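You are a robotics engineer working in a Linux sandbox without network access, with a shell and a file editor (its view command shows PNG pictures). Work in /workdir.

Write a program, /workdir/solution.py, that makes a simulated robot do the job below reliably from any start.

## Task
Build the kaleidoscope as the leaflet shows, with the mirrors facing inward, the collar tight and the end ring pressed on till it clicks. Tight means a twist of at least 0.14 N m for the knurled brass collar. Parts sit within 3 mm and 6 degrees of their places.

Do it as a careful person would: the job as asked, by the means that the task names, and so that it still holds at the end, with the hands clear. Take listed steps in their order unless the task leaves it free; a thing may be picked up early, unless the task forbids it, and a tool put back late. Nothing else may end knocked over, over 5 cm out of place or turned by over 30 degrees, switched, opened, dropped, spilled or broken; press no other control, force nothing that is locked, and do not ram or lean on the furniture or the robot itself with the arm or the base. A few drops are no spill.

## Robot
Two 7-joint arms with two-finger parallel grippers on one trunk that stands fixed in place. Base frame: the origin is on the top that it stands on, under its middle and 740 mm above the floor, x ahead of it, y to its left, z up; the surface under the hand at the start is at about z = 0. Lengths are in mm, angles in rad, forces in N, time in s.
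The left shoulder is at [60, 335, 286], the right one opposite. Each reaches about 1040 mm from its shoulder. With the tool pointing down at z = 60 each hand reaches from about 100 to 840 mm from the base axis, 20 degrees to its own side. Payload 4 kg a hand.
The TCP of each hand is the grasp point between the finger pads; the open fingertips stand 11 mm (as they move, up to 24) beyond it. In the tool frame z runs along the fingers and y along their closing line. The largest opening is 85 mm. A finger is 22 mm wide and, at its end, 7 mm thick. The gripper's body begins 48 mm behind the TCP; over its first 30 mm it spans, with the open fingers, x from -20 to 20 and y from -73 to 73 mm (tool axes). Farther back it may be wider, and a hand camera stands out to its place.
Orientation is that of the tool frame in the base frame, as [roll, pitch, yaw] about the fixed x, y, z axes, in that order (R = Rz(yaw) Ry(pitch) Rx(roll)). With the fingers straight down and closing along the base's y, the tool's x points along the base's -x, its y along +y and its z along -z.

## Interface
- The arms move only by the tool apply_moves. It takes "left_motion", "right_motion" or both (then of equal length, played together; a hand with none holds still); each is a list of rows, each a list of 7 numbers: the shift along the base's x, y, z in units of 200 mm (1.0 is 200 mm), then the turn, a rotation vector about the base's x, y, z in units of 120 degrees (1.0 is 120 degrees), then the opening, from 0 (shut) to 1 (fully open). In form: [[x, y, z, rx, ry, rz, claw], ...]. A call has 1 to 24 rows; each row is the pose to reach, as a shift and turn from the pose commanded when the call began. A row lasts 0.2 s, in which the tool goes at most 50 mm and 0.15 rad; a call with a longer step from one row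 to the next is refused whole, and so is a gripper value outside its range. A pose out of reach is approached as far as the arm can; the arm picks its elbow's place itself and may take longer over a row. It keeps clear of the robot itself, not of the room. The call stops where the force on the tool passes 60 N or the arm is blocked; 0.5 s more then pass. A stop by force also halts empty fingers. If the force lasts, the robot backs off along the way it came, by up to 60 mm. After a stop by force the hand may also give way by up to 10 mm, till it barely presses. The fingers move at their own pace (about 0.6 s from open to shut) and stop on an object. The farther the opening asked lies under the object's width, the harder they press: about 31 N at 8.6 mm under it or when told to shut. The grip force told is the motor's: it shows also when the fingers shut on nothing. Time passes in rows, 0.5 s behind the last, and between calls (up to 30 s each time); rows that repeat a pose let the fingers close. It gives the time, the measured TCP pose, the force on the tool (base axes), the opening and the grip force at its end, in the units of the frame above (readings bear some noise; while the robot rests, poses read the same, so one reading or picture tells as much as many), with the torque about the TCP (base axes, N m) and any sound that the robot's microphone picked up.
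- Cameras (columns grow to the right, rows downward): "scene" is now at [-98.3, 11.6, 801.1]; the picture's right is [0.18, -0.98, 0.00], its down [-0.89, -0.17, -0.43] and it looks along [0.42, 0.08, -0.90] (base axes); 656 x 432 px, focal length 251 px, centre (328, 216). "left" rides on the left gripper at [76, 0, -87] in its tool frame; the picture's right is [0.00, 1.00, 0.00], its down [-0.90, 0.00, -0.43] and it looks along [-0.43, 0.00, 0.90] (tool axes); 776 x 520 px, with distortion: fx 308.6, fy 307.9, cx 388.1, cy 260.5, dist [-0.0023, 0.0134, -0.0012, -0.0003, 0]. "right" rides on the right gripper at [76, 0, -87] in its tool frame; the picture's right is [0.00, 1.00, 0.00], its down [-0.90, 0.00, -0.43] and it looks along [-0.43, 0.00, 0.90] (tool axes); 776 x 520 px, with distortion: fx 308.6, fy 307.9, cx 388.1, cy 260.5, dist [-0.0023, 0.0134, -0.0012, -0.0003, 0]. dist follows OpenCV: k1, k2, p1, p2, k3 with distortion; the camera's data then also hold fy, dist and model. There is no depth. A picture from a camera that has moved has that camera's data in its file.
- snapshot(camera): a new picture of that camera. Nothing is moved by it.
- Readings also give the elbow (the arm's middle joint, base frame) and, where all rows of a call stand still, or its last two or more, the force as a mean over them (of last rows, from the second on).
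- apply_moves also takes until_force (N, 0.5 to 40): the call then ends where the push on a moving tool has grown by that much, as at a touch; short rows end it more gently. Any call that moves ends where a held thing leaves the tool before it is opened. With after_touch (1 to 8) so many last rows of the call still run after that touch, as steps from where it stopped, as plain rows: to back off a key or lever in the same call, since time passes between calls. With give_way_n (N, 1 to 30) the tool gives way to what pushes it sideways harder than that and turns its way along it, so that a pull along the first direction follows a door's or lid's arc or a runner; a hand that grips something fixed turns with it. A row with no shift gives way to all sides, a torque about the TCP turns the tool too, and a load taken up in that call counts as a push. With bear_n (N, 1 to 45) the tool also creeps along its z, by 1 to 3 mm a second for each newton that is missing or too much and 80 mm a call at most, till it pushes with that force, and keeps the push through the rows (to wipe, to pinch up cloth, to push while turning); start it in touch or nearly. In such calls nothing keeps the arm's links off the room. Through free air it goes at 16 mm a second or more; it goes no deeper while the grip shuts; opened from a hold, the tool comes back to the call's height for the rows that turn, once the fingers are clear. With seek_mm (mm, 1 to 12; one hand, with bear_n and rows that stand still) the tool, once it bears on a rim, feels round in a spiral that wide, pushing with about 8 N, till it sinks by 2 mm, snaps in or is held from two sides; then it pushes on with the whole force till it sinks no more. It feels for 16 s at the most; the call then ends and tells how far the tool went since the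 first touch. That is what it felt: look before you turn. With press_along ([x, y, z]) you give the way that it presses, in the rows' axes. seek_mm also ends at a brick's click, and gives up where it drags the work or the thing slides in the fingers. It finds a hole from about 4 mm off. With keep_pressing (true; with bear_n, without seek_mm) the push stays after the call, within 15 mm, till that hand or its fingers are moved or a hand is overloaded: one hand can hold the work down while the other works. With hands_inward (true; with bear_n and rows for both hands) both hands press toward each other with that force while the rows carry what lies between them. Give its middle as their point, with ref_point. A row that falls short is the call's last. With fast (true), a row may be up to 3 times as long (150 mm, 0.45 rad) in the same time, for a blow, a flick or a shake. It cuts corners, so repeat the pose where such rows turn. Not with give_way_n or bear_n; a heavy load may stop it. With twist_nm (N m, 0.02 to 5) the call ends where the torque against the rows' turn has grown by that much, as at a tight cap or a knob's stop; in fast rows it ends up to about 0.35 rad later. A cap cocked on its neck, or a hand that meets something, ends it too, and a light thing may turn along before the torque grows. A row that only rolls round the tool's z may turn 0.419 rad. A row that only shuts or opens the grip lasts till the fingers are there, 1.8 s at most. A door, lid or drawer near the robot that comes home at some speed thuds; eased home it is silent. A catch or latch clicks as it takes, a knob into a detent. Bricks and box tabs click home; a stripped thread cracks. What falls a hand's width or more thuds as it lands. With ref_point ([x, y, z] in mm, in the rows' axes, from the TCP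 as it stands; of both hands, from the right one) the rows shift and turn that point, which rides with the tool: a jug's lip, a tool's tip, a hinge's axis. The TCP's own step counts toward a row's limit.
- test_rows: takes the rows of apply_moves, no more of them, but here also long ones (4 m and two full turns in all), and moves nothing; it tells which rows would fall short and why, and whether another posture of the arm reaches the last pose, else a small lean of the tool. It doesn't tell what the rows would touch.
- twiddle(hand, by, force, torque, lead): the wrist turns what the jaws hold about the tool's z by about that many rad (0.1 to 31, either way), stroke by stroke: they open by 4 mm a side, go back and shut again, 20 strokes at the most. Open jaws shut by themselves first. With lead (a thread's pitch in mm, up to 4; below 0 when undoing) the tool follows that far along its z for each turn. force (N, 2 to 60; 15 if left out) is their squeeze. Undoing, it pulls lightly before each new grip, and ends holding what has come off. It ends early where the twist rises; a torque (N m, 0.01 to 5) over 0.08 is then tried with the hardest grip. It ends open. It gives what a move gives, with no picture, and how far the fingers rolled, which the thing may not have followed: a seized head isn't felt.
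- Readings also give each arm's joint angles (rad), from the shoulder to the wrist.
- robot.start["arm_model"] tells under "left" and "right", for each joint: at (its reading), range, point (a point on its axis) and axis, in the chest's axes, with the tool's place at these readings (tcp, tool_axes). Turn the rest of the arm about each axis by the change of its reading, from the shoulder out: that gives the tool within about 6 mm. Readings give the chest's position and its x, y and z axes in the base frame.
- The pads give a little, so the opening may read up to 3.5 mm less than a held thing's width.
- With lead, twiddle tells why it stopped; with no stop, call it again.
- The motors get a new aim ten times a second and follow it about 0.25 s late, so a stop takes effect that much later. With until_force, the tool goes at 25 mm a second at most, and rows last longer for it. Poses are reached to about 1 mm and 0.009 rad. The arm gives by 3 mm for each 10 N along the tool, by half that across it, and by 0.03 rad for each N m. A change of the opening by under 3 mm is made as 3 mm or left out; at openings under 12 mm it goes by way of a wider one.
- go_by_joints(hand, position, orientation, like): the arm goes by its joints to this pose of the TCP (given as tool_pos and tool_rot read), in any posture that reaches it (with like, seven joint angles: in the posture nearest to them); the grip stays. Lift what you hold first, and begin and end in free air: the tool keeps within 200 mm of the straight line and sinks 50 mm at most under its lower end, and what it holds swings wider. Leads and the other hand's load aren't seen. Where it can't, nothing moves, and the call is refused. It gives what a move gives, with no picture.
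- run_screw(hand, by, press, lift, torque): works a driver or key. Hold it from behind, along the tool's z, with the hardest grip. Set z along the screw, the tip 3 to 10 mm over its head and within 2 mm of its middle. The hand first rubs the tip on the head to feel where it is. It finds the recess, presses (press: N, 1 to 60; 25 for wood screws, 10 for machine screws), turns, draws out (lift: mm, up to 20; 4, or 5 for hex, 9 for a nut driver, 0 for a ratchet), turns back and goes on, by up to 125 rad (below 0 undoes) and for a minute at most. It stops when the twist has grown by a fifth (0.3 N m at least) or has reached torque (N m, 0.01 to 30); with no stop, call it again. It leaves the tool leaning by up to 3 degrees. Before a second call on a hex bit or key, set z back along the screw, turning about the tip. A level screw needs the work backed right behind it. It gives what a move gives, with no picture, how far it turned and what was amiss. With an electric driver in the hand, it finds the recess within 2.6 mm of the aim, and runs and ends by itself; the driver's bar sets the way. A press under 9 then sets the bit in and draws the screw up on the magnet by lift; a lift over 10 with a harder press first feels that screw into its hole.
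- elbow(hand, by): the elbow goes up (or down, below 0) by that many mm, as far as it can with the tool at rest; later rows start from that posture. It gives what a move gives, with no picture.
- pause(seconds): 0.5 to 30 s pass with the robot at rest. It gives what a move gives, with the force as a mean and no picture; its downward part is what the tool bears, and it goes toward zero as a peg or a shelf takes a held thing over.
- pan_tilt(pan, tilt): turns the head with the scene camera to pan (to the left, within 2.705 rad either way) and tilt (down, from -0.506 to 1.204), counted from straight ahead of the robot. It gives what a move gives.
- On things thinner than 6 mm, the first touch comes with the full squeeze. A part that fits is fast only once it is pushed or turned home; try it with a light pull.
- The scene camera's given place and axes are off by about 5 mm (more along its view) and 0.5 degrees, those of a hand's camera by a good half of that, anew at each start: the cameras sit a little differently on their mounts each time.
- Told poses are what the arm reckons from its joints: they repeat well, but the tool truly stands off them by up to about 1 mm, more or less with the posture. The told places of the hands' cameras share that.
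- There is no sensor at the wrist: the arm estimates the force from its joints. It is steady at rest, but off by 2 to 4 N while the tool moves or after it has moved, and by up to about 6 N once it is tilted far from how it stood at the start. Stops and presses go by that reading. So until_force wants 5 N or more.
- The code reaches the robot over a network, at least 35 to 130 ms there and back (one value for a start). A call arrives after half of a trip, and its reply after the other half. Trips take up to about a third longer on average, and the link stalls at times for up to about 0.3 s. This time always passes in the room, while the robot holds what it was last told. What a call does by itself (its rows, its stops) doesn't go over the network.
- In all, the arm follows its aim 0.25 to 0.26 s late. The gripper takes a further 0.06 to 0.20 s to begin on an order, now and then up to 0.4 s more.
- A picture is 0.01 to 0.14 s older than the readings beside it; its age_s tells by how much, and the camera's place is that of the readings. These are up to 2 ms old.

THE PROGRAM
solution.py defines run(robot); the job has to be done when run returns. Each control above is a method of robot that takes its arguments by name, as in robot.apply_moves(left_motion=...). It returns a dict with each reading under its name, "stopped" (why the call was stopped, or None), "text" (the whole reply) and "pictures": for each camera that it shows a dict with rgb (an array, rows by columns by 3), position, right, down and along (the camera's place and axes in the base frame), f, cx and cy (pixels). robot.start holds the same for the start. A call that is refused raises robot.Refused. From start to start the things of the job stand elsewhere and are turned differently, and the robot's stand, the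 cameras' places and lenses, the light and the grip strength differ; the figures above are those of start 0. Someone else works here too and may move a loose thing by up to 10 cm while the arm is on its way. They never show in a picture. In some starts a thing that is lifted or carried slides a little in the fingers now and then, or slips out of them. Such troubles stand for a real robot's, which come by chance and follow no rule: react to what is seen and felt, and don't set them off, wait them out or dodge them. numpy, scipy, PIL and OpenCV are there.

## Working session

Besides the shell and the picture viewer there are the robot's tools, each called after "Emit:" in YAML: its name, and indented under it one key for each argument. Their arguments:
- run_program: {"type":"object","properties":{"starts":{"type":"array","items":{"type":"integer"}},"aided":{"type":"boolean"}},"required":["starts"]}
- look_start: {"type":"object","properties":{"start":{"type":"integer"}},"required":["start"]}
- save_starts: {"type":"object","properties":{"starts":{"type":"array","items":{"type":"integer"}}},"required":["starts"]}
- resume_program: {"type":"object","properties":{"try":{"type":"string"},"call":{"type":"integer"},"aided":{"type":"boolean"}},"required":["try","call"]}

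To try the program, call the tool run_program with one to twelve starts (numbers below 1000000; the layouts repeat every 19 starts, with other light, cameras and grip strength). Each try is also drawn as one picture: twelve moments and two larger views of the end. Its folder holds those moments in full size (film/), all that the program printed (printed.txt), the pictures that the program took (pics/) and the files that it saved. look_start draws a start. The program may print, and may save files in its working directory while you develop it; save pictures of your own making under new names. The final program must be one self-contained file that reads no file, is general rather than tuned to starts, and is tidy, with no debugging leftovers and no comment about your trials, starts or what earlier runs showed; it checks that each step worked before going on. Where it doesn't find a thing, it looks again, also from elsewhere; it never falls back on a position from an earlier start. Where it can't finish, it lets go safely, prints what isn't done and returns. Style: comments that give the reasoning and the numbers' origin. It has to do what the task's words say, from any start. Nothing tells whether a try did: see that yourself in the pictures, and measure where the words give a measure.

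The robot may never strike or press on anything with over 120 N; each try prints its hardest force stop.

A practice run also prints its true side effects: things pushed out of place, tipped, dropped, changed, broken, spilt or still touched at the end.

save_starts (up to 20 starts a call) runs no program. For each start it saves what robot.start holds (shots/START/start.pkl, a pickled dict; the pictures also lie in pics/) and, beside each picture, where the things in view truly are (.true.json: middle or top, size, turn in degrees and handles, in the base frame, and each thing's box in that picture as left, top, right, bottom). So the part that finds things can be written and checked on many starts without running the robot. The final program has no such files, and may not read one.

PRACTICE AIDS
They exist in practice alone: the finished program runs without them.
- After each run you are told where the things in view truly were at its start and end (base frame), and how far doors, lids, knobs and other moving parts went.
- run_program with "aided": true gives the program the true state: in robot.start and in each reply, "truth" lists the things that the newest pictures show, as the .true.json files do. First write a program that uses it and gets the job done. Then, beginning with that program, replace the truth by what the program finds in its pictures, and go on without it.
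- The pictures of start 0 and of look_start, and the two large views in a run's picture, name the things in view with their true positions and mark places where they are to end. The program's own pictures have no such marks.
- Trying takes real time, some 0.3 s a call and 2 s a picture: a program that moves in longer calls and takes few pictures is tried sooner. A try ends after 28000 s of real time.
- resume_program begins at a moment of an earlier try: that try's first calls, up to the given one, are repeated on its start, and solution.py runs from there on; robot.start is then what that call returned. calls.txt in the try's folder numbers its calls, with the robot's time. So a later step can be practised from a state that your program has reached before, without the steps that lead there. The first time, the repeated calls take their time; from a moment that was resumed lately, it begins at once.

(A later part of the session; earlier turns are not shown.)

Emit:
run_program:
  starts: [2,4,6,7,8,9,10,11,14,17,20,40]
  aided: true

```text
start 2: the program ran to its end; ended at 272 s after 136 calls; force stops 0; side effects: none; picture: runs/029_start2/film.png
truly, at the start (base frame, mm): mirror strip middle [165.0, -65.0, 81.0], turned -90.0 degrees; mirror strip middle [165.0, -130.0, 81.0], turned -90.0 degrees; mirror strip middle [165.0, -195.0, 81.0], turned -90.0 degrees; frosted round pane middle [260.0, -415.0, 40.0], turned 0.0 degrees; knurled brass collar middle [270.0, -130.0, 35.0], turned 0.0 degrees; red end ring middle [260.0, -510.0, 32.0], turned 0.0 degrees; kaleidoscope leaflet middle [483.0, -409.0, 133.0], turned -94.0 degrees
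truly, at the end (base frame, mm): mirror strip middle [179.0, -300.0, 93.0], turned 89.0 degrees; mirror strip middle [196.0, -310.0, 93.0], turned -150.0 degrees; mirror strip middle [196.0, -290.0, 93.0], turned -31.0 degrees; clear round pane middle [170.0, -415.0, 40.0], turned 0.0 degrees; glass chip dish middle [170.0, -510.0, 28.0], turned 0.0 degrees; frosted round pane middle [260.0, -415.0, 40.0], turned 0.0 degrees; knurled brass collar middle [271.0, -131.0, 35.0], turned -4.0 degrees; red end ring middle [260.0, -510.0, 32.0], turned 0.0 degrees; kaleidoscope barrel middle [190.0, -300.0, 81.0], turned -90.0 degrees; kaleidoscope work board middle [225.0, -300.0, 24.0], turned -90.0 degrees; kaleidoscope leaflet middle [483.0, -409.0, 133.0], turned -94.0 degrees; checked cloth middle [293.0, 225.0, 21.0], its own corners [[407.0, 249.0, 1.0], [330.0, 149.0, 1.0], [250.0, 213.0, 31.0], [277.0, 357.0, 1.0]], 27% lying open
75.3 tl-0.2 roll-28 q7 24 sw-9  F [-0.7, 0.9, -2.0] w 54.7
#108 snap left
    TRUE knurled brass collar [  0.44  -0.5  -18.6 ] tilt 0
    fit_round [ 190.57 -299.22  142.  ] q0.92 g-0.05 d [0.19 0.24] 
    fit_held q0.84 d [ 0.95 -0.48 -6.72] tilt 0.1 
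#109 L t197 n2 [ 190.2 -299.2  190.8] az74.8 tl0.2 roll-27 q7 23 sw-11  F [-0.9, -0.4, -1.5] w 54.7
    settle #117 err [-0.25 -0.24 -0.6 ] 
#118 L t211 n24 uf8 [ 190.3 -300.4  172.9] az75.1 tl0.1 roll-27 q7 23 sw-11  F [-2.2, 0.0, -0.1] w 54.7 TOUCH
#119 L t228 n2 [ 190.1 -301.8  172.6] az74.7 tl0.4 roll-27 q7 23 sw-11  F [-2.6, 3.4, 8.8] w 54.7 the left tool went since the first touch: [0.0, -1.5, -0.2]
#120 L t229 n1 [ 190.8 -302.9  192.9] az75.7 tl0.1 roll-26 q7 22 sw-11  F [-1.3, 0.3, -2.5] w 54.7
#121 L t230 n2 [ 202.1 -255.9  204.4] az75.1 tl-0.1 roll-29 q7 24 sw-11  F [-0.2, 1.7, -3.2] w 54.7
#122 snap left
    TRUE knurled brass collar [  0.84   0.33 -17.4 ] tilt 1
    fit_round [ 190.24 -299.54  142.  ] q0.89 g-0.11 d [-0.14 -0.09] 
    fit_held q0.85 d [ 0.81 -0.66 -6.44] tilt 0.2 
#123 L t232 n2 [ 189.5 -300.2  192.5] az75.2 tl0.3 roll-26 q7 23 sw-11  F [-0.3, 0.4, -0.8] w 54.7
    settle #125 err [-0.13 -0.14 -0.3 ] 
#126 L t238 n24 uf8 [ 190.3 -300.2  172.7] az75.1 tl-0.0 roll-27 q7 22 sw-11  F [-1.4, -0.9, -0.8] w 54.7 TOUCH
#127 L t255 n2 [ 192.  -300.6  172.5] az74.0 tl-0.1 roll-28 q7 24 sw-13  F [-5.6, 2.0, 8.7] w 54.7 the left tool went since the first touch: [1.5, -0.3, 0.0]
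#128 L t256 n1 [ 195.1 -299.8  191.8] az75.2 tl0.1 roll-27 q7 23 sw-12  F [-1.6, 0.1, -2.5] w 54.7
Stopped at collar: it does not go on to the barrel. Not done: collar, clear pane, chip dish, frosted pane, end ring.
#129 L t257 n2 [ 195.1 -299.9  229.5] az75.2 tl0.1 roll-27 q7 23 sw-12  F [-1.9, -0.9, -1.8] w 54.7
#130 L t259 n5 [ 169.2 -178.8  289.9] az75.2 tl0.1 roll-27 q7 22 sw-10  F [1.1, 0.8, -1.1] w 54.7
#131 L t264 n22 [ 262.4 -133.2  107.7] az-120.0 tl0.1 roll126 q7 -109 sw15  F [0.2, 1.1, -1.0] w 54.7
#132 L t265 n2 [ 270.9 -130.6   91. ] az-104.9 tl0.1 roll140 q7 -120 sw18  F [-0.6, 0.2, 0.0] w 54.7
#133 L t268 n9 uf5 [ 270.7 -130.3   52.6] az-105.0 tl0.1 roll140 q7 -118 sw18  F [-1.4, 0.2, -1.0] w 54.7 TOUCH
#134 L t269 n1 [ 270.7 -130.4   52.8] az-105.0 tl0.1 roll140 q7 -118 sw18  F [-1.5, 0.6, 0.6] w 68.8
#135 L t271 n6 [ 270.2 -130.1  230. ] az-104.6 tl0.2 roll141 q7 -126 sw17  F [0.3, 0.4, 0.4] w 68.8
#136 L t272 n2 [ 270.7 -130.1  290.3] az-104.5 tl0.3 roll141 q7 -128 sw17  F [-2.1, -0.7, -1.2] w 68.4

start 4: the program ran to its end; ended at 407 s after 196 calls; force stops 0; side effects: none; picture: runs/029_start4/film.png
truly, at the start (base frame, mm): mirror strip middle [424.0, 403.0, 81.0], turned -135.0 degrees; mirror strip middle [378.0, 357.0, 81.0], turned -135.0 degrees; mirror strip middle [332.0, 311.0, 81.0], turned -135.0 degrees; clear round pane middle [180.0, 152.0, 40.0], turned -45.0 degrees; glass chip dish middle [113.0, 85.0, 28.0], turned -45.0 degrees; frosted round pane middle [244.0, 88.0, 40.0], turned -45.0 degrees; knurled brass collar middle [453.0, 283.0, 35.0], turned -45.0 degrees; red end ring middle [177.0, 21.0, 32.0], turned -45.0 degrees; kaleidoscope barrel middle [276.0, 219.0, 81.0], turned -135.0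 degrees; kaleidoscope work board middle [301.0, 194.0, 24.0], turned -135.0 degrees; checked cloth middle [720.0, 518.0, 21.0], its own corners [[818.0, 454.0, 1.0], [692.0, 438.0, 1.0], [681.0, 539.0, 31.0], [802.0, 622.0, 1.0]], 27% lying open; kaleidoscope leaflet middle [546.0, 98.0, 133.0], turned -130.0 degrees
truly, at the end (base frame, mm): clear round pane middle [276.0, 219.0, 159.0], turned 46.0 degrees; glass chip dish middle [276.0, 219.0, 169.0], turned 15.0 degrees; frosted round pane middle [276.0, 220.0, 177.0], turned -17.0 degrees; knurled brass collar middle [276.0, 219.0, 150.0], turned -74.0 degrees; red end ring middle [276.0, 219.0, 172.0], turned 5.0 degrees; kaleidoscope barrel middle [276.0, 219.0, 81.0], turned -135.0 degrees; kaleidoscope work board middle [301.0, 194.0, 24.0], turned -135.0 degrees; kaleidoscope leaflet middle [546.0, 98.0, 133.0], turned -130.0 degrees
t end ring cost 0 left tilt 0 pick 555 put 600 
#171 L t354 n6 [177.8  20.8  91.3] az-164.9 tl0.4 roll84 q7 -103 sw-12  F [0.8, -2.3, -1.3] w 73.3
#172 snap left
    spot end ring [177.02  21.09  20.  ] q0.98 g-0.06 board [  69.53 -210.48   20.  ] 
#173 L t357 n9 uf6 [177.4  21.4  46.4] az-164.8 tl0.4 roll84 q7 -107 sw-11  F [1.7, -0.7, 0.5] w 73.3
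    settle #173 err [-0.38 -0.2  -0.14] 
#174 L t358 n1 [177.5  21.3  46.7] az-164.8 tl0.3 roll84 q7 -107 sw-11  F [1.2, -1.3, 0.4] w 56.9
#175 L t360 n3 [177.5  21.5  92.3] az-164.7 tl0.3 roll84 q7 -103 sw-12  F [2.1, -0.4, -0.5] w 56.9
#176 L t362 n10 [254.  180.5 230.1] az-120.0 tl-0.1 roll98 q7 -96 sw-0  F [1.0, 0.0, -2.0] w 56.9
#177 snap left
    TRUE red end ring [  0.93  -0.62 -15.1 ] tilt 1
    fit_held q0.93 d [-0.17  0.27 -0.25] tilt 0.4 
#178 L t364 n2 [277.1 218.8 218.7] az-120.1 tl0.2 roll87 q7 -86 sw-1  F [0.5, 0.9, -2.1] w 56.9
    settle #181 err [-0.28  0.06 -0.2 ] 
#182 L t372 n24 uf8 [276.9 219.1 190.3] az-120.1 tl0.2 roll87 q7 -86 sw-1  F [1.7, 0.1, -0.1] w 56.9 TOUCH
#183 L t390 n2 [276.1 216.8 188.1] az-119.5 tl-0.3 roll88 q7 -89 sw-1  F [-0.1, 2.6, 6.9] w 56.9 the left tool went since the first touch: [-0.7, -2.4, 0.2]
    land_part bottom 161.4 (landing 161.3) 
#184 L t391 n1 [276.  217.  188.1] az-119.5 tl-0.3 roll88 q7 -89 sw-1  F [1.7, -0.6, -1.1] w 66.7
#185 L t392 n1 [274.7 216.4 213.3] az-120.0 tl-0.0 roll88 q7 -87 sw-1  F [1.3, -0.8, -1.0] w 66.7
#186 L t393 n1 [277.1 218.6 216.7] az-120.1 tl0.3 roll87 q7 -86 sw-1  F [0.5, 0.0, -2.8] w 44.9
    settle #188 err [-0.25 -0.    0.35] 
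#189 L t398 n11 uf5 [277.  219.1 206.5] az-120.0 tl-0.1 roll87 q7 -87 sw-1  F [1.5, -1.1, 0.8] w 44.9 TOUCH
#190 L t401 n10 [277.5 219.2 205.1] az-120.1 tl-0.1 roll87 q7 -87 sw-1  F [-3.0, 2.4, 21.8] w 44.1 heard: snap
#191 L t402 n3 [276.5 219.3 211. ] az-120.1 tl-0.1 roll87 q7 -87 sw-1  F [3.9, -0.1, -1.2] w 45.2 stopped in row 3 (left hand): the held thing left the tool; the commanded pose is now the measured one
#192 L t403 n1 [276.5 219.3 235.8] az-120.1 tl-0.1 roll87 q7 -86 sw-0  F [0.8, -0.3, 0.1] w 45.2
#193 L t404 n2 [251.  193.8 246.7] az-134.9 tl-0.2 roll81 q7 -79 sw1  F [1.7, -0.2, -1.8] w 45.2
#194 snap left
    fit_round [276.74 219.13 160.  ] q0.98 g-0.04 d [ 0.33 -0.09] 
The kaleidoscope is built.
#195 L t405 n1 [251.2 194.  246.5] az-134.8 tl-0.1 roll81 q7 -79 sw1  F [1.8, -0.2, -1.7] w 45.2
#196 L t406 n2 [250.8 193.6 290.1] az-134.8 tl-0.1 roll81 q7 -78 sw2  F [1.1, -0.4, -1.8] w 45.2

start 6: the program ran to its end; ended at 432 s after 218 calls; force stops 0; side effects: none; picture: runs/029_start6/film.png
truly, at the start (base frame, mm): mirror strip middle [424.0, 474.0, 81.0], turned -135.0 degrees; mirror strip middle [378.0, 428.0, 81.0], turned -135.0 degrees; mirror strip middle [332.0, 382.0, 81.0], turned -135.0 degrees; clear round pane middle [180.0, 223.0, 40.0], turned -45.0 degrees; glass chip dish middle [113.0, 156.0, 28.0], turned -45.0 degrees; frosted round pane middle [244.0, 159.0, 40.0], turned -45.0 degrees; knurled brass collar middle [452.0, 354.0, 35.0], turned -45.0 degrees; red end ring middle [177.0, 92.0, 32.0], turned -45.0 degrees; kaleidoscope leaflet middle [462.0, 68.0, 133.0], turned -130.0 degrees; kaleidoscope barrel middle [276.0, 290.0, 81.0], turned -135.0 degrees; kaleidoscope work board middle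 [300.0, 265.0, 24.0], turned -135.0 degrees
truly, at the end (base frame, mm): glass chip dish middle [276.0, 290.0, 169.0], turned 60.0 degrees; frosted round pane middle [277.0, 290.0, 177.0], turned 0.0 degrees; knurled brass collar middle [276.0, 290.0, 150.0], turned -58.0 degrees; red end ring middle [276.0, 290.0, 172.0], turned 15.0 degrees; kaleidoscope barrel middle [276.0, 290.0, 81.0], turned -134.0 degrees; kaleidoscope leaflet middle [462.0, 68.0, 133.0], turned -130.0 degrees; kaleidoscope work board middle [300.0, 265.0, 24.0], turned -135.0 degrees
9] az-134.9 tl-0.1 roll64 q7 -63 sw-0  F [1.8, 0.0, -0.1] w 54.1
#191 snap left
    fit_round [277.09 290.55 175.  ] q1.00 g0.50 d [ 1.39 -0.46] 
=== step 9 after call 191
    plan_part end ring cost 0 left tilt 0 pick 540 put 600 
#192 L t393 n6 [177.2  92.3  90.9] az-180.0 tl0.4 roll63 q7 -81 sw-9  F [2.7, -0.3, 0.2] w 73.1
#193 snap left
    spot end ring [176.62  92.44  20.  ] q0.96 g0.00 board [  69.87 -210.14   20.  ] 
#194 L t396 n9 uf6 [177.2  92.9  47.6] az-180.0 tl0.2 roll64 q7 -86 sw-7  F [0.8, 0.6, -1.7] w 73.1
    settle #196 err [0.45 0.04 0.36] 
#197 L t400 n1 [176.3  92.3  47. ] az-180.0 tl0.2 roll64 q7 -87 sw-7  F [1.7, 1.7, -1.8] w 57.3
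#198 L t401 n3 [176.4  92.6  91.5] az-180.1 tl0.2 roll64 q7 -80 sw-9  F [1.1, 1.6, -0.9] w 57.3
#199 L t404 n12 [253.  251.  230.8] az-119.9 tl-0.2 roll83 q7 -81 sw1  F [2.1, -1.4, -1.5] w 57.3
#200 snap left
    TRUE red end ring [  0.    0.  -14.8] tilt 1
    fit_held q0.90 d [-0.87  0.05  0.85] tilt 0.5 
#201 L t406 n2 [276.  290.8 217.7] az-119.9 tl0.4 roll70 q7 -69 sw-1  F [1.7, -1.2, -1.4] w 57.3
    settle #205 err [-0.24 -0.03 -0.5 ] 
#206 L t416 n24 uf8 [275.9 289.6 188. ] az-120.0 tl0.2 roll70 q7 -70 sw-1  F [0.4, -0.8, 0.1] w 57.3 TOUCH
    land_part bottom 161.0 (landing 161.3) 
#207 L t417 n1 [275.9 289.6 188. ] az-120.0 tl0.2 roll70 q7 -70 sw-1  F [0.8, -0.8, -0.9] w 67.2
#208 L t418 n1 [275.2 290.  215.9] az-120.0 tl0.2 roll70 q7 -70 sw-1  F [1.6, 1.8, -0.2] w 67.2
#209 L t420 n1 [276.1 290.4 216.5] az-120.0 tl0.2 roll70 q7 -70 sw-1  F [1.6, 2.0, -0.6] w 45.3
    settle #210 err [-0.41 -0.1  -0.45] 
#211 L t423 n11 uf5 [276.3 290.8 206.6] az-120.0 tl-0.2 roll71 q7 -70 sw-1  F [1.3, 2.3, 1.1] w 45.5 TOUCH
#212 L t426 n10 [276.5 290.2 205.1] az-120.1 tl-0.2 roll71 q7 -70 sw-1  F [-2.6, 1.8, 22.7] w 43.7 heard: snap
#213 L t428 n3 [275.7 291.1 210.8] az-120.1 tl-0.2 roll70 q7 -70 sw-1  F [1.5, 2.4, -0.5] w 45.3 stopped in row 3 (left hand): the held thing left the tool; the commanded pose is now the measured one
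#214 L t428 n1 [275.5 290.9 236.6] az-120.1 tl-0.2 roll70 q7 -70 sw-1  F [0.2, -0.2, -1.4] w 45.3
#215 L t430 n2 [250.2 265.4 245.4] az-135.2 tl0.1 roll63 q7 -62 sw0  F [1.6, -2.1, 0.0] w 45.3
#216 snap left
    fit_round [275.84 290.47 160.  ] q0.98 g0.04 d [0.08 0.02] 
The kaleidoscope is built.
#217 L t431 n1 [249.8 265.3 245.6] az-135.1 tl0.2 roll63 q7 -62 sw0  F [2.0, -1.8, -0.2] w 45.3
#218 L t432 n2 [250.2 265.5 290.5] az-135.0 tl0.2 roll63 q7 -62 sw0  F [2.1, -1.1, -1.0] w 45.3

start 7: the program ran to its end; ended at 364 s after 186 calls; force stops 0; side effects: none; picture: runs/029_start7/film.png
truly, at the start (base frame, mm): mirror strip middle [424.0, 403.0, 81.0], turned -135.0 degrees; mirror strip middle [378.0, 357.0, 81.0], turned -135.0 degrees; mirror strip middle [332.0, 311.0, 81.0], turned -135.0 degrees; clear round pane middle [180.0, 152.0, 40.0], turned -45.0 degrees; glass chip dish middle [113.0, 85.0, 28.0], turned -45.0 degrees; frosted round pane middle [244.0, 88.0, 40.0], turned -45.0 degrees; knurled brass collar middle [453.0, 283.0, 35.0], turned -45.0 degrees; red end ring middle [177.0, 21.0, 32.0], turned -45.0 degrees; kaleidoscope leaflet middle [470.0, 24.0, 133.0], turned -141.0 degrees; kaleidoscope barrel middle [276.0, 219.0, 81.0], turned -135.0 degrees
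truly, at the end (base frame, mm): mirror strip middle [273.0, 208.0, 93.0], turned 166.0 degrees; clear round pane middle [275.0, 220.0, 159.0], turned 47.0 degrees; glass chip dish middle [276.0, 220.0, 169.0], turned 14.0 degrees; frosted round pane middle [276.0, 220.0, 177.0], turned -17.0 degrees; knurled brass collar middle [276.0, 219.0, 150.0], turned -74.0 degrees; red end ring middle [276.0, 219.0, 172.0], turned 0.0 degrees; kaleidoscope barrel middle [276.0, 219.0, 81.0], turned -134.0 degrees; kaleidoscope work board middle [301.0, 194.0, 24.0], turned -135.0 degrees; kaleidoscope leaflet middle [470.0, 24.0, 133.0], turned -141.0 degrees
.1 roll81 q7 -78 sw1  F [2.0, 0.2, 0.4] w 54.0
#162 snap left
    fit_round [275.52 218.68 175.  ] q0.96 g0.39 d [ 0.66 -0.  ] 
=== step 9 after call 162
    plan_part end ring cost 1 left tilt 0 pick 555 put 600 
#163 L t332 n6 [176.9  19.7  91.3] az-164.5 tl0.2 roll85 q7 -104 sw-12  F [0.7, 2.7, 1.9] w 73.2
#164 snap left
    spot end ring [175.76  21.16  20.  ] q0.89 g0.15 board [  68.67 -210.26   20.  ] 
#165 L t334 n9 uf6 [176.   21.5  46.6] az-164.5 tl0.3 roll85 q7 -108 sw-11  F [1.3, 1.4, 1.9] w 73.2
    settle #165 err [-0.27 -0.26  0.06] 
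#166 L t336 n1 [176.5  21.8  46.8] az-164.9 tl0.3 roll84 q7 -107 sw-11  F [0.2, 0.8, 2.2] w 56.8
#167 L t337 n3 [176.1  21.3  91.9] az-164.9 tl0.3 roll84 q7 -103 sw-11  F [-0.5, 2.3, -0.4] w 56.8
#168 L t340 n11 [253.1 181.  230.9] az-119.5 tl-0.2 roll98 q7 -97 sw0  F [-0.8, 0.6, 0.0] w 56.8
#169 snap left
    TRUE red end ring [ -0.44   0.78 -14.9 ] tilt 0
    fit_held q0.88 d [-0.54 -0.46  1.25] tilt 0.3 
#170 L t341 n2 [276.3 219.5 217.3] az-119.5 tl-0.1 roll88 q7 -87 sw-1  F [0.2, 0.8, 0.5] w 56.8
    settle #172 err [-0.19 -0.27 -0.01] 
#173 L t348 n24 uf8 [275.4 219.  187.7] az-119.6 tl-0.1 roll88 q7 -88 sw-1  F [-1.1, 1.6, 2.6] w 56.8 TOUCH
    land_part bottom 160.9 (landing 161.3) 
#174 L t349 n1 [275.5 219.  187.7] az-119.6 tl-0.1 roll88 q7 -88 sw-1  F [-0.8, 1.4, 1.9] w 66.8
#175 L t350 n1 [274.9 219.5 215.1] az-119.5 tl-0.2 roll88 q7 -87 sw-1  F [-0.4, 1.8, -0.5] w 66.8
#176 L t351 n1 [275.  218.9 216.4] az-120.0 tl0.2 roll87 q7 -86 sw-1  F [-1.3, 1.6, 0.2] w 44.8
    settle #178 err [ 0.29 -0.44 -0.05] 
#179 L t356 n11 uf5 [275.1 218.6 205.8] az-120.0 tl-0.0 roll87 q7 -87 sw-1  F [-0.3, 1.1, 2.5] w 44.8 TOUCH
#180 L t359 n10 [274.8 218.6 204.7] az-120.0 tl-0.2 roll88 q7 -87 sw-1  F [-4.4, 3.7, 25.5] w 43.2 heard: snap
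#181 L t360 n3 [274.3 218.7 210.7] az-120.0 tl-0.1 roll88 q7 -87 sw-1  F [-0.2, 0.1, -1.0] w 45.2 stopped in row 3 (left hand): the held thing left the tool; the commanded pose is now the measured one
#182 L t361 n1 [274.4 218.7 235.7] az-120.0 tl-0.1 roll88 q7 -87 sw-0  F [0.1, 2.1, -1.2] w 45.2
#183 L t362 n2 [249.1 193.1 246.8] az-135.2 tl-0.3 roll81 q7 -79 sw1  F [1.1, 2.4, -0.3] w 45.2
#184 snap left
    fit_round [274.85 218.82 160.  ] q1.00 g0.13 d [-0.19 -0.  ] 
The kaleidoscope is built.
#185 L t363 n1 [249.4 193.4 246.5] az-135.0 tl-0.1 roll81 q7 -79 sw1  F [1.1, 2.6, -0.2] w 45.2
#186 L t364 n2 [249.1 192.9 290.6] az-134.9 tl-0.2 roll81 q7 -78 sw2  F [-0.6, 1.5, -1.3] w 45.2

start 8: the program ran to its end; ended at 389 s after 190 calls; force stops 0; side effects: none; picture: runs/029_start8/film.png
truly, at the start (base frame, mm): mirror strip middle [424.0, 474.0, 81.0], turned -135.0 degrees; mirror strip middle [378.0, 428.0, 81.0], turned -135.0 degrees; mirror strip middle [332.0, 382.0, 81.0], turned -135.0 degrees; clear round pane middle [180.0, 223.0, 40.0], turned -45.0 degrees; glass chip dish middle [113.0, 156.0, 28.0], turned -45.0 degrees; frosted round pane middle [244.0, 159.0, 40.0], turned -45.0 degrees; knurled brass collar middle [453.0, 354.0, 35.0], turned -45.0 degrees; red end ring middle [177.0, 92.0, 32.0], turned -45.0 degrees; kaleidoscope leaflet middle [393.0, 52.0, 133.0], turned -134.0 degrees; kaleidoscope barrel middle [276.0, 290.0, 81.0], turned -135.0 degrees; kaleidoscope work board middle [301.0, 265.0, 24.0], turned -135.0 degrees
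truly, at the end (base frame, mm): mirror strip middle [273.0, 279.0, 93.0], turned 167.0 degrees; glass chip dish middle [276.0, 290.0, 169.0], turned 60.0 degrees; frosted round pane middle [276.0, 290.0, 177.0], turned 1.0 degrees; knurled brass collar middle [276.0, 290.0, 150.0], turned -59.0 degrees; red end ring middle [276.0, 290.0, 172.0], turned 15.0 degrees; kaleidoscope barrel middle [276.0, 290.0, 81.0], turned -134.0 degrees; kaleidoscope work board middle [301.0, 265.0, 24.0], turned -135.0 degrees; kaleidoscope leaflet middle [393.0, 52.0, 133.0], turned -134.0 degrees
 242. ] az-134.8 tl-0.3 roll65 q7 -15 sw47  F [2.3, 2.0, -4.8] w 54.2
#161 snap left
    fit_round [275.83 289.35 175.  ] q1.00 g0.33 d [0.71 0.18] 
=== step 9 after call 161
    plan_part end ring cost 0 left tilt 0 pick 540 put 600 
#162 L t349 n7 [175.6  91.9  91.3] az-179.9 tl0.4 roll64 q7 4 sw46  F [1.5, -0.5, -2.2] w 73.5
#163 snap left
    spot end ring [176.89  91.81  20.  ] q0.96 g-0.05 board [  69.97 -209.51   20.  ] 
#164 L t352 n9 uf6 [177.9  91.8  46.3] az-179.9 tl0.5 roll63 q7 12 sw43  F [1.1, 2.5, -0.1] w 73.5
    settle #167 err [ 0.27  0.07 -0.04] 
#168 L t357 n1 [176.6  91.6  46.4] az-180.0 tl0.5 roll63 q7 12 sw43  F [2.2, 0.7, -2.0] w 57.0
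#169 L t358 n3 [177.3  91.7  92. ] az-179.9 tl0.4 roll63 q7 2 sw42  F [2.7, 0.7, -2.5] w 57.0
#170 L t361 n12 [252.4 250.8 229.8] az-120.2 tl0.2 roll82 q7 -34 sw43  F [1.5, 1.1, -3.6] w 57.0
#171 snap left
    TRUE red end ring [ -0.47   0.42 -14.8 ] tilt 0
    fit_held q0.93 d [0.19 0.01 0.26] tilt 0.3 
#172 L t363 n2 [276.  289.  217.9] az-120.3 tl-0.1 roll71 q7 -33 sw32  F [1.3, -0.4, -3.3] w 57.0
    settle #177 err [0.23 0.22 0.2 ] 
#178 L t374 n24 uf8 [275.5 289.  187.2] az-119.9 tl0.3 roll70 q7 -34 sw28  F [2.0, 3.1, -2.3] w 57.0 TOUCH
    land_part bottom 160.8 (landing 161.3) 
#179 L t375 n1 [275.4 289.  187.1] az-119.9 tl0.3 roll70 q7 -34 sw28  F [2.2, 2.4, -3.1] w 67.5
#180 L t376 n1 [274.9 287.8 215. ] az-119.8 tl0.2 roll71 q7 -33 sw32  F [1.9, 2.4, -2.7] w 67.5
#181 L t377 n1 [276.  289.9 216.6] az-119.9 tl0.2 roll70 q7 -32 sw32  F [2.5, -0.8, -3.8] w 45.5
    settle #182 err [-0.39 -0.14 -0.45] 
#183 L t381 n11 uf5 [275.8 289.8 206.1] az-119.9 tl0.2 roll70 q7 -33 sw31  F [0.8, 0.4, -0.6] w 45.5 TOUCH
#184 L t384 n10 [277.  290.  204.9] az-119.8 tl0.1 roll70 q7 -33 sw31  F [-0.8, -1.6, 25.0] w 44.1 heard: snap
#185 L t385 n3 [275.5 289.7 211. ] az-119.9 tl-0.3 roll71 q7 -32 sw33  F [1.8, 1.5, -2.1] w 44.8 stopped in row 3 (left hand): the held thing left the tool; the commanded pose is now the measured one
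#186 L t385 n1 [275.5 289.5 236.5] az-119.8 tl-0.4 roll71 q7 -31 sw36  F [2.0, 1.4, -2.1] w 44.8
#187 L t387 n3 [250.1 264.  246.3] az-135.2 tl0.1 roll64 q7 -21 sw39  F [2.0, 1.0, -2.3] w 44.8
#188 snap left
    fit_round [275.72 289.64 160.  ] q0.98 g-0.06 d [0.13 0.23] 
The kaleidoscope is built.
#189 L t388 n1 [250.  264.3 246. ] az-135.0 tl0.3 roll64 q7 -21 sw39  F [1.9, 1.7, -2.9] w 44.8
#190 L t389 n2 [249.9 263.8 289.7] az-135.1 tl0.1 roll64 q7 -21 sw42  F [2.1, 2.4, -1.7] w 44.8

start 9: the program ran to its end; ended at 487 s after 244 calls; force stops 0; side effects: none; picture: runs/029_start9/film.png
truly, at the start (base frame, mm): mirror strip middle [165.0, -65.0, 81.0], turned -90.0 degrees; mirror strip middle [165.0, -130.0, 81.0], turned -90.0 degrees; mirror strip middle [165.0, -195.0, 81.0], turned -90.0 degrees; clear round pane middle [170.0, -415.0, 40.0], turned 0.0 degrees; glass chip dish middle [170.0, -510.0, 28.0], turned 0.0 degrees; frosted round pane middle [260.0, -415.0, 40.0], turned 0.0 degrees; knurled brass collar middle [270.0, -130.0, 35.0], turned 0.0 degrees; red end ring middle [260.0, -510.0, 32.0], turned 0.0 degrees; kaleidoscope leaflet middle [469.0, -410.0, 133.0], turned -91.0 degrees; kaleidoscope barrel middle [190.0, -300.0, 81.0], turned -90.0 degrees; kaleidoscope work board middle [225.0, -300.0, 24.0], turned -90.0 degrees
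truly, at the end (base frame, mm): mirror strip middle [179.0, -300.0, 93.0], turned 90.0 degrees; mirror strip middle [196.0, -310.0, 93.0], turned -150.0 degrees; mirror strip middle [196.0, -290.0, 93.0], turned -30.0 degrees; clear round pane middle [191.0, -300.0, 159.0], turned 44.0 degrees; glass chip dish middle [190.0, -300.0, 169.0], turned 1.0 degrees; frosted round pane middle [190.0, -300.0, 177.0], turned 120.0 degrees; knurled brass collar middle [190.0, -300.0, 150.0], turned -179.0 degrees; red end ring middle [190.0, -300.0, 172.0], turned 82.0 degrees; kaleidoscope barrel middle [190.0, -300.0, 81.0], turned -90.0 degrees; kaleidoscope work board middle [225.0, -300.0, 24.0], turned -90.0 degrees; kaleidoscope leaflet middle [469.0, -410.0, 133.0], turned -91.0 degrees; checked cloth middle [293.0, 225.0, 21.0], its own corners [[407.0, 249.0, 1.0], [330.0, 149.0, 1.0], [250.0, 213.0, 31.0], [277.0, 357.0, 1.0]], 27% lying open
42 n3 [ 260.3 -509.9   91.6] az-119.5 tl0.2 roll102 q7 129 sw-12 [-14.  21.  35. 137. -24.  29.] F [0.7, -0.5, 2.4] w 56.7
#223 R t445 n14 [ 222.3 -330.9  230.7] az-44.7 tl0.1 roll135 q7 125 sw11 [ 26. -18.  19. 135.   6.  62.] F [0.0, -0.9, 1.5] w 56.7
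#224 snap right
    TRUE red end ring [  0.57   0.42 -15.7 ] tilt 1
    fit_held q0.84 d [0.44 0.5  0.09] tilt 0.1 
#225 R t446 n2 [ 191.7 -300.   218.3] az-44.9 tl-0.0 roll122 q7 115 sw8 [ 28. -20.  10. 139.   4.  61.] F [0.4, -0.1, -0.4] w 56.7
    settle #228 err [ 0.07 -0.01  0.1 ] 
#229 R t452 n24 uf8 [ 190.3 -299.8  204. ] az-44.9 tl-0.1 roll122 q7 115 sw7 [ 28. -18.  10. 141.   4.  57.] F [0.3, -0.7, 0.0] w 56.7 TOUCH
#230 R t470 n2 [ 192.5 -299.7  188.5] az-44.5 tl-0.0 roll123 q7 115 sw6 [ 28. -16.  11. 143.   4.  52.] F [-3.9, 0.9, 7.3] w 56.7 the right tool went since the first touch: [1.7, -0.5, -2.1]
    land_part bottom 161.3 (landing 161.3) 
#231 R t472 n1 [ 192.2 -299.7  188.6] az-44.5 tl-0.0 roll123 q7 115 sw6 [ 28. -16.  11. 143.   4.  53.] F [0.2, -0.9, -0.4] w 66.7
#232 R t472 n1 [ 193.4 -299.5  214. ] az-44.9 tl0.1 roll122 q7 114 sw7 [ 28. -19.  10. 140.   4.  59.] F [-1.0, 0.5, 0.8] w 66.7
#233 R t473 n1 [ 191.4 -300.4  216.4] az-44.9 tl0.1 roll122 q7 114 sw8 [ 28. -19.  10. 139.   4.  60.] F [-1.8, 0.5, 0.0] w 45.0
    settle #236 err [ 0.59 -0.15  0.55] 
#237 R t479 n11 uf5 [ 191.6 -299.6  206.2] az-44.9 tl-0.0 roll122 q7 115 sw7 [ 28. -19.  11. 141.   4.  57.] F [0.1, 0.1, 1.5] w 45.3 TOUCH
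#238 R t482 n10 [ 192.3 -299.3  204.7] az-44.9 tl-0.4 roll123 q7 115 sw8 [ 28. -18.  11. 141.   4.  57.] F [-4.4, -1.1, 25.2] w 45.0 heard: snap
#239 R t483 n3 [ 191.3 -299.9  210.9] az-44.9 tl0.1 roll122 q7 114 sw8 [ 28. -19.  10. 140.   4.  59.] F [0.3, -0.8, 0.0] w 45.6 stopped in row 3 (right hand): the held thing left the tool; the commanded pose is now the measured one
#240 R t484 n1 [ 190.9 -299.8  235.4] az-44.9 tl0.1 roll122 q7 114 sw8 [ 29. -22.  10. 136.   4.  65.] F [-1.2, -1.3, 0.3] w 45.6
#241 R t485 n2 [ 209.6 -330.9  246.8] az-60.1 tl-0.3 roll121 q7 109 sw12 [ 23. -21.  16. 133.   6.  67.] F [-0.6, 0.2, 2.3] w 45.6
#242 snap right
    fit_round [ 191.   -299.57  160.  ] q1.00 g0.01 d [-0.04  0.25] 
The kaleidoscope is built.
#243 R t486 n1 [ 209.3 -330.7  246.5] az-59.9 tl-0.1 roll120 q7 109 sw12 [ 23. -21.  15. 133.   6.  67.] F [-0.5, 0.2, 2.5] w 45.6
#244 R t487 n2 [ 208.5 -330.9  290.6] az-59.9 tl-0.1 roll121 q7 109 sw13 [ 23. -23.  14. 126.   5.  76.] F [1.3, 0.7, 0.3] w 45.6

start 10: the program ran to its end; ended at 369 s after 181 calls; force stops 0; side effects: none; picture: runs/029_start10/film.png
truly, at the start (base frame, mm): mirror strip middle [424.0, 403.0, 81.0], turned -135.0 degrees; mirror strip middle [378.0, 357.0, 81.0], turned -135.0 degrees; mirror strip middle [332.0, 311.0, 81.0], turned -135.0 degrees; clear round pane middle [180.0, 152.0, 40.0], turned -45.0 degrees; glass chip dish middle [113.0, 85.0, 28.0], turned -45.0 degrees; frosted round pane middle [244.0, 88.0, 40.0], turned -45.0 degrees; knurled brass collar middle [453.0, 283.0, 35.0], turned -45.0 degrees; red end ring middle [177.0, 21.0, 32.0], turned -45.0 degrees; kaleidoscope leaflet middle [537.0, 74.0, 133.0], turned -128.0 degrees
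truly, at the end (base frame, mm): mirror strip middle [272.0, 208.0, 93.0], turned 165.0 degrees; clear round pane middle [276.0, 219.0, 159.0], turned 48.0 degrees; glass chip dish middle [276.0, 219.0, 169.0], turned 15.0 degrees; frosted round pane middle [276.0, 218.0, 177.0], turned -19.0 degrees; knurled brass collar middle [276.0, 219.0, 150.0], turned -75.0 degrees; red end ring middle [276.0, 219.0, 172.0], turned 0.0 degrees; kaleidoscope barrel middle [276.0, 219.0, 81.0], turned -136.0 degrees; kaleidoscope work board middle [301.0, 194.0, 24.0], turned -135.0 degrees; kaleidoscope leaflet middle [537.0, 74.0, 133.0], turned -128.0 degrees
oll81 q7 -78 sw1  F [1.1, -0.7, -1.3] w 54.0
#155 snap left
    fit_round [276.57 217.85 175.  ] q1.00 g0.49 d [ 0.3  -0.76] 
=== step 9 after call 155
    plan_part end ring cost 0 left tilt 0 pick 555 put 600 
#156 L t334 n6 [177.1  21.1  90.8] az-164.7 tl0.0 roll85 q7 -105 sw-12  F [1.5, -0.6, 0.6] w 73.2
#157 snap left
    spot end ring [177.11  21.05  20.  ] q0.92 g0.01 board [  70.06 -210.06   20.  ] 
#158 L t337 n9 uf6 [177.5  21.5  46.7] az-164.7 tl-0.0 roll84 q7 -109 sw-11  F [0.8, -1.0, 1.2] w 73.2
    settle #158 err [-0.5  -0.35  0.16] 
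#159 L t338 n1 [177.5  21.6  46.5] az-164.7 tl-0.0 roll84 q7 -109 sw-11  F [1.3, -0.7, 1.4] w 56.9
#160 L t339 n3 [177.1  21.5  91.9] az-164.7 tl-0.1 roll85 q7 -104 sw-12  F [1.3, -1.1, -0.8] w 56.9
#161 L t342 n10 [253.9 180.7 230.7] az-120.1 tl0.3 roll97 q7 -95 sw-0  F [0.8, -1.3, -0.4] w 56.9
#162 snap left
    TRUE red end ring [  0.56   0.44 -14.7 ] tilt 0
    fit_held q0.86 d [-0.19  0.34  0.37] tilt -0.6 
#163 L t344 n2 [276.6 219.5 217.6] az-120.3 tl0.0 roll87 q7 -86 sw-1  F [1.5, -1.0, -0.3] w 56.9
    settle #166 err [-0.3   0.25 -0.6 ] 
#167 L t352 n24 uf8 [276.8 219.3 187.8] az-120.3 tl-0.1 roll87 q7 -87 sw-1  F [1.4, 0.8, 2.4] w 56.9 TOUCH
    land_part bottom 161.3 (landing 161.3) 
#168 L t354 n1 [276.8 219.3 187.7] az-120.3 tl-0.1 roll87 q7 -87 sw-1  F [2.0, 0.3, 1.4] w 67.2
#169 L t355 n1 [276.  219.4 215.5] az-120.3 tl-0.1 roll87 q7 -86 sw-1  F [1.1, -0.3, -0.7] w 67.2
#170 L t355 n1 [276.6 218.4 216.6] az-119.8 tl-0.1 roll88 q7 -87 sw-1  F [0.9, -1.1, -0.4] w 45.1
    settle #173 err [-0.45 -0.03 -0.15] 
#174 L t361 n11 uf5 [276.8 219.3 206.3] az-119.8 tl-0.1 roll87 q7 -87 sw-1  F [-0.1, -0.7, 2.1] w 45.1 TOUCH
#175 L t364 n10 [278.6 218.5 204.8] az-119.8 tl-0.0 roll87 q7 -87 sw-1  F [0.0, 0.0, 21.5] w 44.9 heard: snap
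#176 L t366 n3 [276.3 219.  210.8] az-119.8 tl0.1 roll87 q7 -87 sw-1  F [1.9, -1.2, 0.4] w 46.1 stopped in row 3 (left hand): the held thing left the tool; the commanded pose is now the measured one
#177 L t366 n1 [276.4 218.8 236.5] az-119.9 tl0.1 roll87 q7 -86 sw-0  F [0.8, 0.5, -0.8] w 46.1
#178 L t368 n2 [250.2 193.6 245.5] az-135.3 tl-0.0 roll80 q7 -78 sw1  F [0.2, 0.1, 0.4] w 46.1
#179 snap left
    fit_round [276.28 219.1  160.  ] q1.00 g0.08 d [0.04 0.04] 
The kaleidoscope is built.
#180 L t368 n1 [250.7 194.2 246.3] az-135.0 tl0.1 roll80 q7 -78 sw1  F [0.0, -0.7, 0.3] w 46.1
#181 L t369 n2 [250.7 193.8 289.4] az-135.0 tl-0.1 roll81 q7 -78 sw2  F [0.7, -0.8, -0.5] w 46.1

start 11: the program ran to its end; ended at 385 s after 194 calls; force stops 0; side effects: none; picture: runs/029_start11/film.png
truly, at the start (base frame, mm): mirror strip middle [424.0, 474.0, 81.0], turned -135.0 degrees; mirror strip middle [378.0, 428.0, 81.0], turned -135.0 degrees; mirror strip middle [332.0, 382.0, 81.0], turned -135.0 degrees; clear round pane middle [180.0, 223.0, 40.0], turned -45.0 degrees; glass chip dish middle [113.0, 156.0, 28.0], turned -45.0 degrees; frosted round pane middle [244.0, 159.0, 40.0], turned -45.0 degrees; knurled brass collar middle [452.0, 354.0, 35.0], turned -45.0 degrees; red end ring middle [177.0, 92.0, 32.0], turned -45.0 degrees; kaleidoscope leaflet middle [433.0, 39.0, 133.0], turned -133.0 degrees; kaleidoscope barrel middle [276.0, 290.0, 81.0], turned -135.0 degrees; kaleidoscope work board middle [300.0, 265.0, 24.0], turned -135.0 degrees; checked cloth middle [719.0, 589.0, 21.0], its own corners [[818.0, 525.0, 1.0], [692.0, 509.0, 1.0], [681.0, 610.0, 31.0], [801.0, 693.0, 1.0]], 27% lying open
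truly, at the end (base frame, mm): glass chip dish middle [276.0, 289.0, 169.0], turned 60.0 degrees; frosted round pane middle [276.0, 290.0, 177.0], turned 0.0 degrees; knurled brass collar middle [276.0, 290.0, 150.0], turned -59.0 degrees; red end ring middle [276.0, 290.0, 172.0], turned 15.0 degrees; kaleidoscope leaflet middle [433.0, 39.0, 133.0], turned -133.0 degrees; kaleidoscope barrel middle [276.0, 290.0, 81.0], turned -134.0 degrees; kaleidoscope work board middle [300.0, 265.0, 24.0], turned -135.0 degrees
sw-0  F [-0.1, -1.1, -2.3] w 54.0
#160 snap left
    fit_round [275.85 289.47 175.  ] q1.00 g0.45 d [0.03 0.73] 
=== step 9 after call 160
    plan_part end ring cost 0 left tilt 0 pick 540 put 600 
#161 L t340 n6 [176.   91.1  91.8] az-180.0 tl0.0 roll64 q7 -82 sw-9  F [-0.3, -0.9, -2.1] w 73.2
#162 snap left
    spot end ring [175.93  90.72  20.  ] q0.93 g0.05 board [  70.24 -210.75   20.  ] 
#163 L t343 n10 uf6 [176.4  90.4  45.8] az-180.0 tl0.0 roll64 q7 -87 sw-7  F [-0.8, -3.1, -0.8] w 73.2
    settle #165 err [0.   0.5  0.26] 
#166 L t347 n1 [175.9  90.4  47. ] az-180.0 tl-0.1 roll64 q7 -87 sw-7  F [-0.1, -2.1, -0.6] w 57.2
#167 L t348 n3 [175.8  90.9  92.3] az-180.0 tl0.2 roll64 q7 -81 sw-9  F [-1.9, -1.6, -2.6] w 57.2
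#168 L t351 n12 [253.  250.8 230.2] az-120.0 tl-0.4 roll83 q7 -81 sw1  F [0.4, -1.3, -1.6] w 57.2
#169 snap left
    TRUE red end ring [ -1.04  -0.6  -15.2 ] tilt 0
    fit_held q0.88 d [-0.08  0.14  0.69] tilt 0.1 
#170 L t352 n2 [275.5 288.9 218. ] az-120.0 tl0.3 roll70 q7 -70 sw-1  F [-0.7, -1.3, -1.6] w 57.2
    settle #181 err [-0.16 -0.04 -0.1 ] 
#182 L t371 n24 uf8 [275.9 289.2 188. ] az-120.1 tl-0.1 roll71 q7 -70 sw-1  F [-1.1, -2.1, -0.9] w 57.2 TOUCH
    land_part bottom 161.0 (landing 161.3) 
#183 L t372 n1 [275.9 289.2 187.9] az-120.1 tl-0.1 roll71 q7 -70 sw-1  F [-0.8, -2.3, -2.0] w 67.2
#184 L t373 n1 [275.3 289.2 215.6] az-120.1 tl-0.1 roll71 q7 -70 sw-1  F [0.4, -1.6, -2.7] w 67.6
#185 L t374 n1 [275.9 289.2 216.6] az-120.1 tl-0.1 roll71 q7 -70 sw-1  F [-0.5, -0.8, -3.0] w 45.2
    settle #186 err [-0.29  0.35  0.35] 
#187 L t377 n11 uf5 [275.5 289.2 206.3] az-120.1 tl-0.1 roll71 q7 -70 sw-1  F [1.0, 0.3, 0.8] w 45.2 TOUCH
#188 L t380 n10 [277.1 288.7 204.9] az-120.2 tl0.1 roll70 q7 -70 sw-1  F [-3.0, -1.7, 22.9] w 44.4 heard: snap
#189 L t382 n3 [275.2 289.2 210.8] az-120.2 tl-0.1 roll71 q7 -70 sw-1  F [-0.5, -1.8, -2.5] w 46.0 stopped in row 3 (left hand): the held thing left the tool; the commanded pose is now the measured one
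#190 L t382 n1 [275.  289.3 236. ] az-120.2 tl-0.1 roll71 q7 -70 sw-1  F [1.5, -1.6, -3.4] w 46.0
#191 L t383 n2 [250.4 264.  245.8] az-135.1 tl-0.1 roll64 q7 -63 sw0  F [-1.1, -1.3, -1.0] w 46.0
#192 snap left
    fit_round [275.69 289.42 160.  ] q0.98 g0.07 d [0.11 0.16] 
The kaleidoscope is built.
#193 L t384 n1 [250.4 264.  245.8] az-135.0 tl-0.1 roll64 q7 -63 sw0  F [-1.0, -1.4, -0.8] w 46.0
#194 L t385 n2 [249.9 264.1 290.8] az-135.0 tl-0.2 roll64 q7 -62 sw1  F [-1.4, -1.5, -2.2] w 46.0

start 14: the program ran to its end; ended at 406 s after 172 calls; force stops 0; side effects: none; picture: runs/029_start14/film.png
truly, at the start (base frame, mm): mirror strip middle [165.0, -65.0, 81.0], turned -90.0 degrees; mirror strip middle [165.0, -130.0, 81.0], turned -90.0 degrees; mirror strip middle [165.0, -195.0, 81.0], turned -90.0 degrees; frosted round pane middle [260.0, -415.0, 40.0], turned 0.0 degrees; knurled brass collar middle [270.0, -130.0, 35.0], turned 0.0 degrees; red end ring middle [260.0, -510.0, 32.0], turned 0.0 degrees; kaleidoscope leaflet middle [475.0, -394.0, 133.0], turned -80.0 degrees
truly, at the end (base frame, mm): mirror strip middle [179.0, -300.0, 93.0], turned 91.0 degrees; mirror strip middle [196.0, -310.0, 93.0], turned -149.0 degrees; mirror strip middle [196.0, -290.0, 93.0], turned -29.0 degrees; clear round pane middle [190.0, -300.0, 159.0], turned 73.0 degrees; glass chip dish middle [186.0, -457.0, 28.0], turned -2.0 degrees; frosted round pane middle [260.0, -415.0, 40.0], turned 0.0 degrees; knurled brass collar middle [190.0, -300.0, 150.0], turned -179.0 degrees; red end ring middle [260.0, -510.0, 32.0], turned 0.0 degrees; kaleidoscope barrel middle [190.0, -300.0, 81.0], turned -89.0 degrees; kaleidoscope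 work board middle [225.0, -300.0, 24.0], turned -90.0 degrees; checked cloth middle [293.0, 225.0, 21.0], its own corners [[407.0, 249.0, 1.0], [330.0, 149.0, 1.0], [250.0, 213.0, 31.0], [277.0, 357.0, 1.0]], 27% lying open; kaleidoscope leaflet middle [475.0, -394.0, 133.0], turned -80.0 degrees
.9   57.9] az-165.2 tl25.0 roll35 q7 3 sw7 [-28.  31. -10. 139.  32.  37.] F [-1.6, -1.3, 2.3] w 67.2 TOUCH
!!! MISS the fingers met something beside it
#158 R t384 n6 [ 186.9 -457.7  229.5] az-165.1 tl24.8 roll35 q7 27 sw2 [-36.   4. -16. 125.  16.  73.] F [-1.6, -1.1, -0.1] w 67.2
    plan_part chip dish cost 26 right tilt 25 pick 195 put 210 
#159 R t385 n4 [ 187.5 -457.1   95.5] az-165.2 tl25.2 roll35 q7 9 sw7 [-31.  25. -14. 137.  27.  45.] F [-1.5, -1.3, 1.1] w 67.2
#160 snap right
    spot chip dish [ 186.14 -457.84   20.  ] q0.62 g-0.05 board [  -4.07 -156.75   20.  ] 
#161 R t388 n10 uf6 [ 187.5 -457.5   57.9] az-165.2 tl25.0 roll35 q7 3 sw7 [-28.  31. -10. 139.  32.  37.] F [-0.2, -1.1, 2.2] w 67.2 TOUCH
!!! MISS the fingers met something beside it
#162 R t390 n6 [ 187.3 -457.3  229.1] az-165.1 tl24.8 roll35 q7 27 sw2 [-36.   4. -16. 125.  16.  73.] F [-0.5, -1.0, -0.9] w 66.9
    plan_part chip dish cost 26 right tilt 25 pick 195 put 210 [0.7s]
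#163 R t392 n4 [ 187.4 -457.5   95.8] az-165.4 tl25.4 roll35 q7 10 sw6 [-30.  24. -12. 137.  27.  45.] F [-1.0, -0.3, 0.3] w 66.9
#164 snap right
    spot chip dish [ 186.4  -457.79   20.  ] q0.65 g-0.10 board [  -3.8 -156.7   20. ] 
#165 R t395 n10 uf6 [ 188.1 -458.2   57.9] az-165.4 tl25.3 roll35 q7 3 sw7 [-28.  32. -10. 138.  32.  37.] F [-0.3, -0.9, 3.0] w 67.2 TOUCH
!!! MISS the fingers met something beside it
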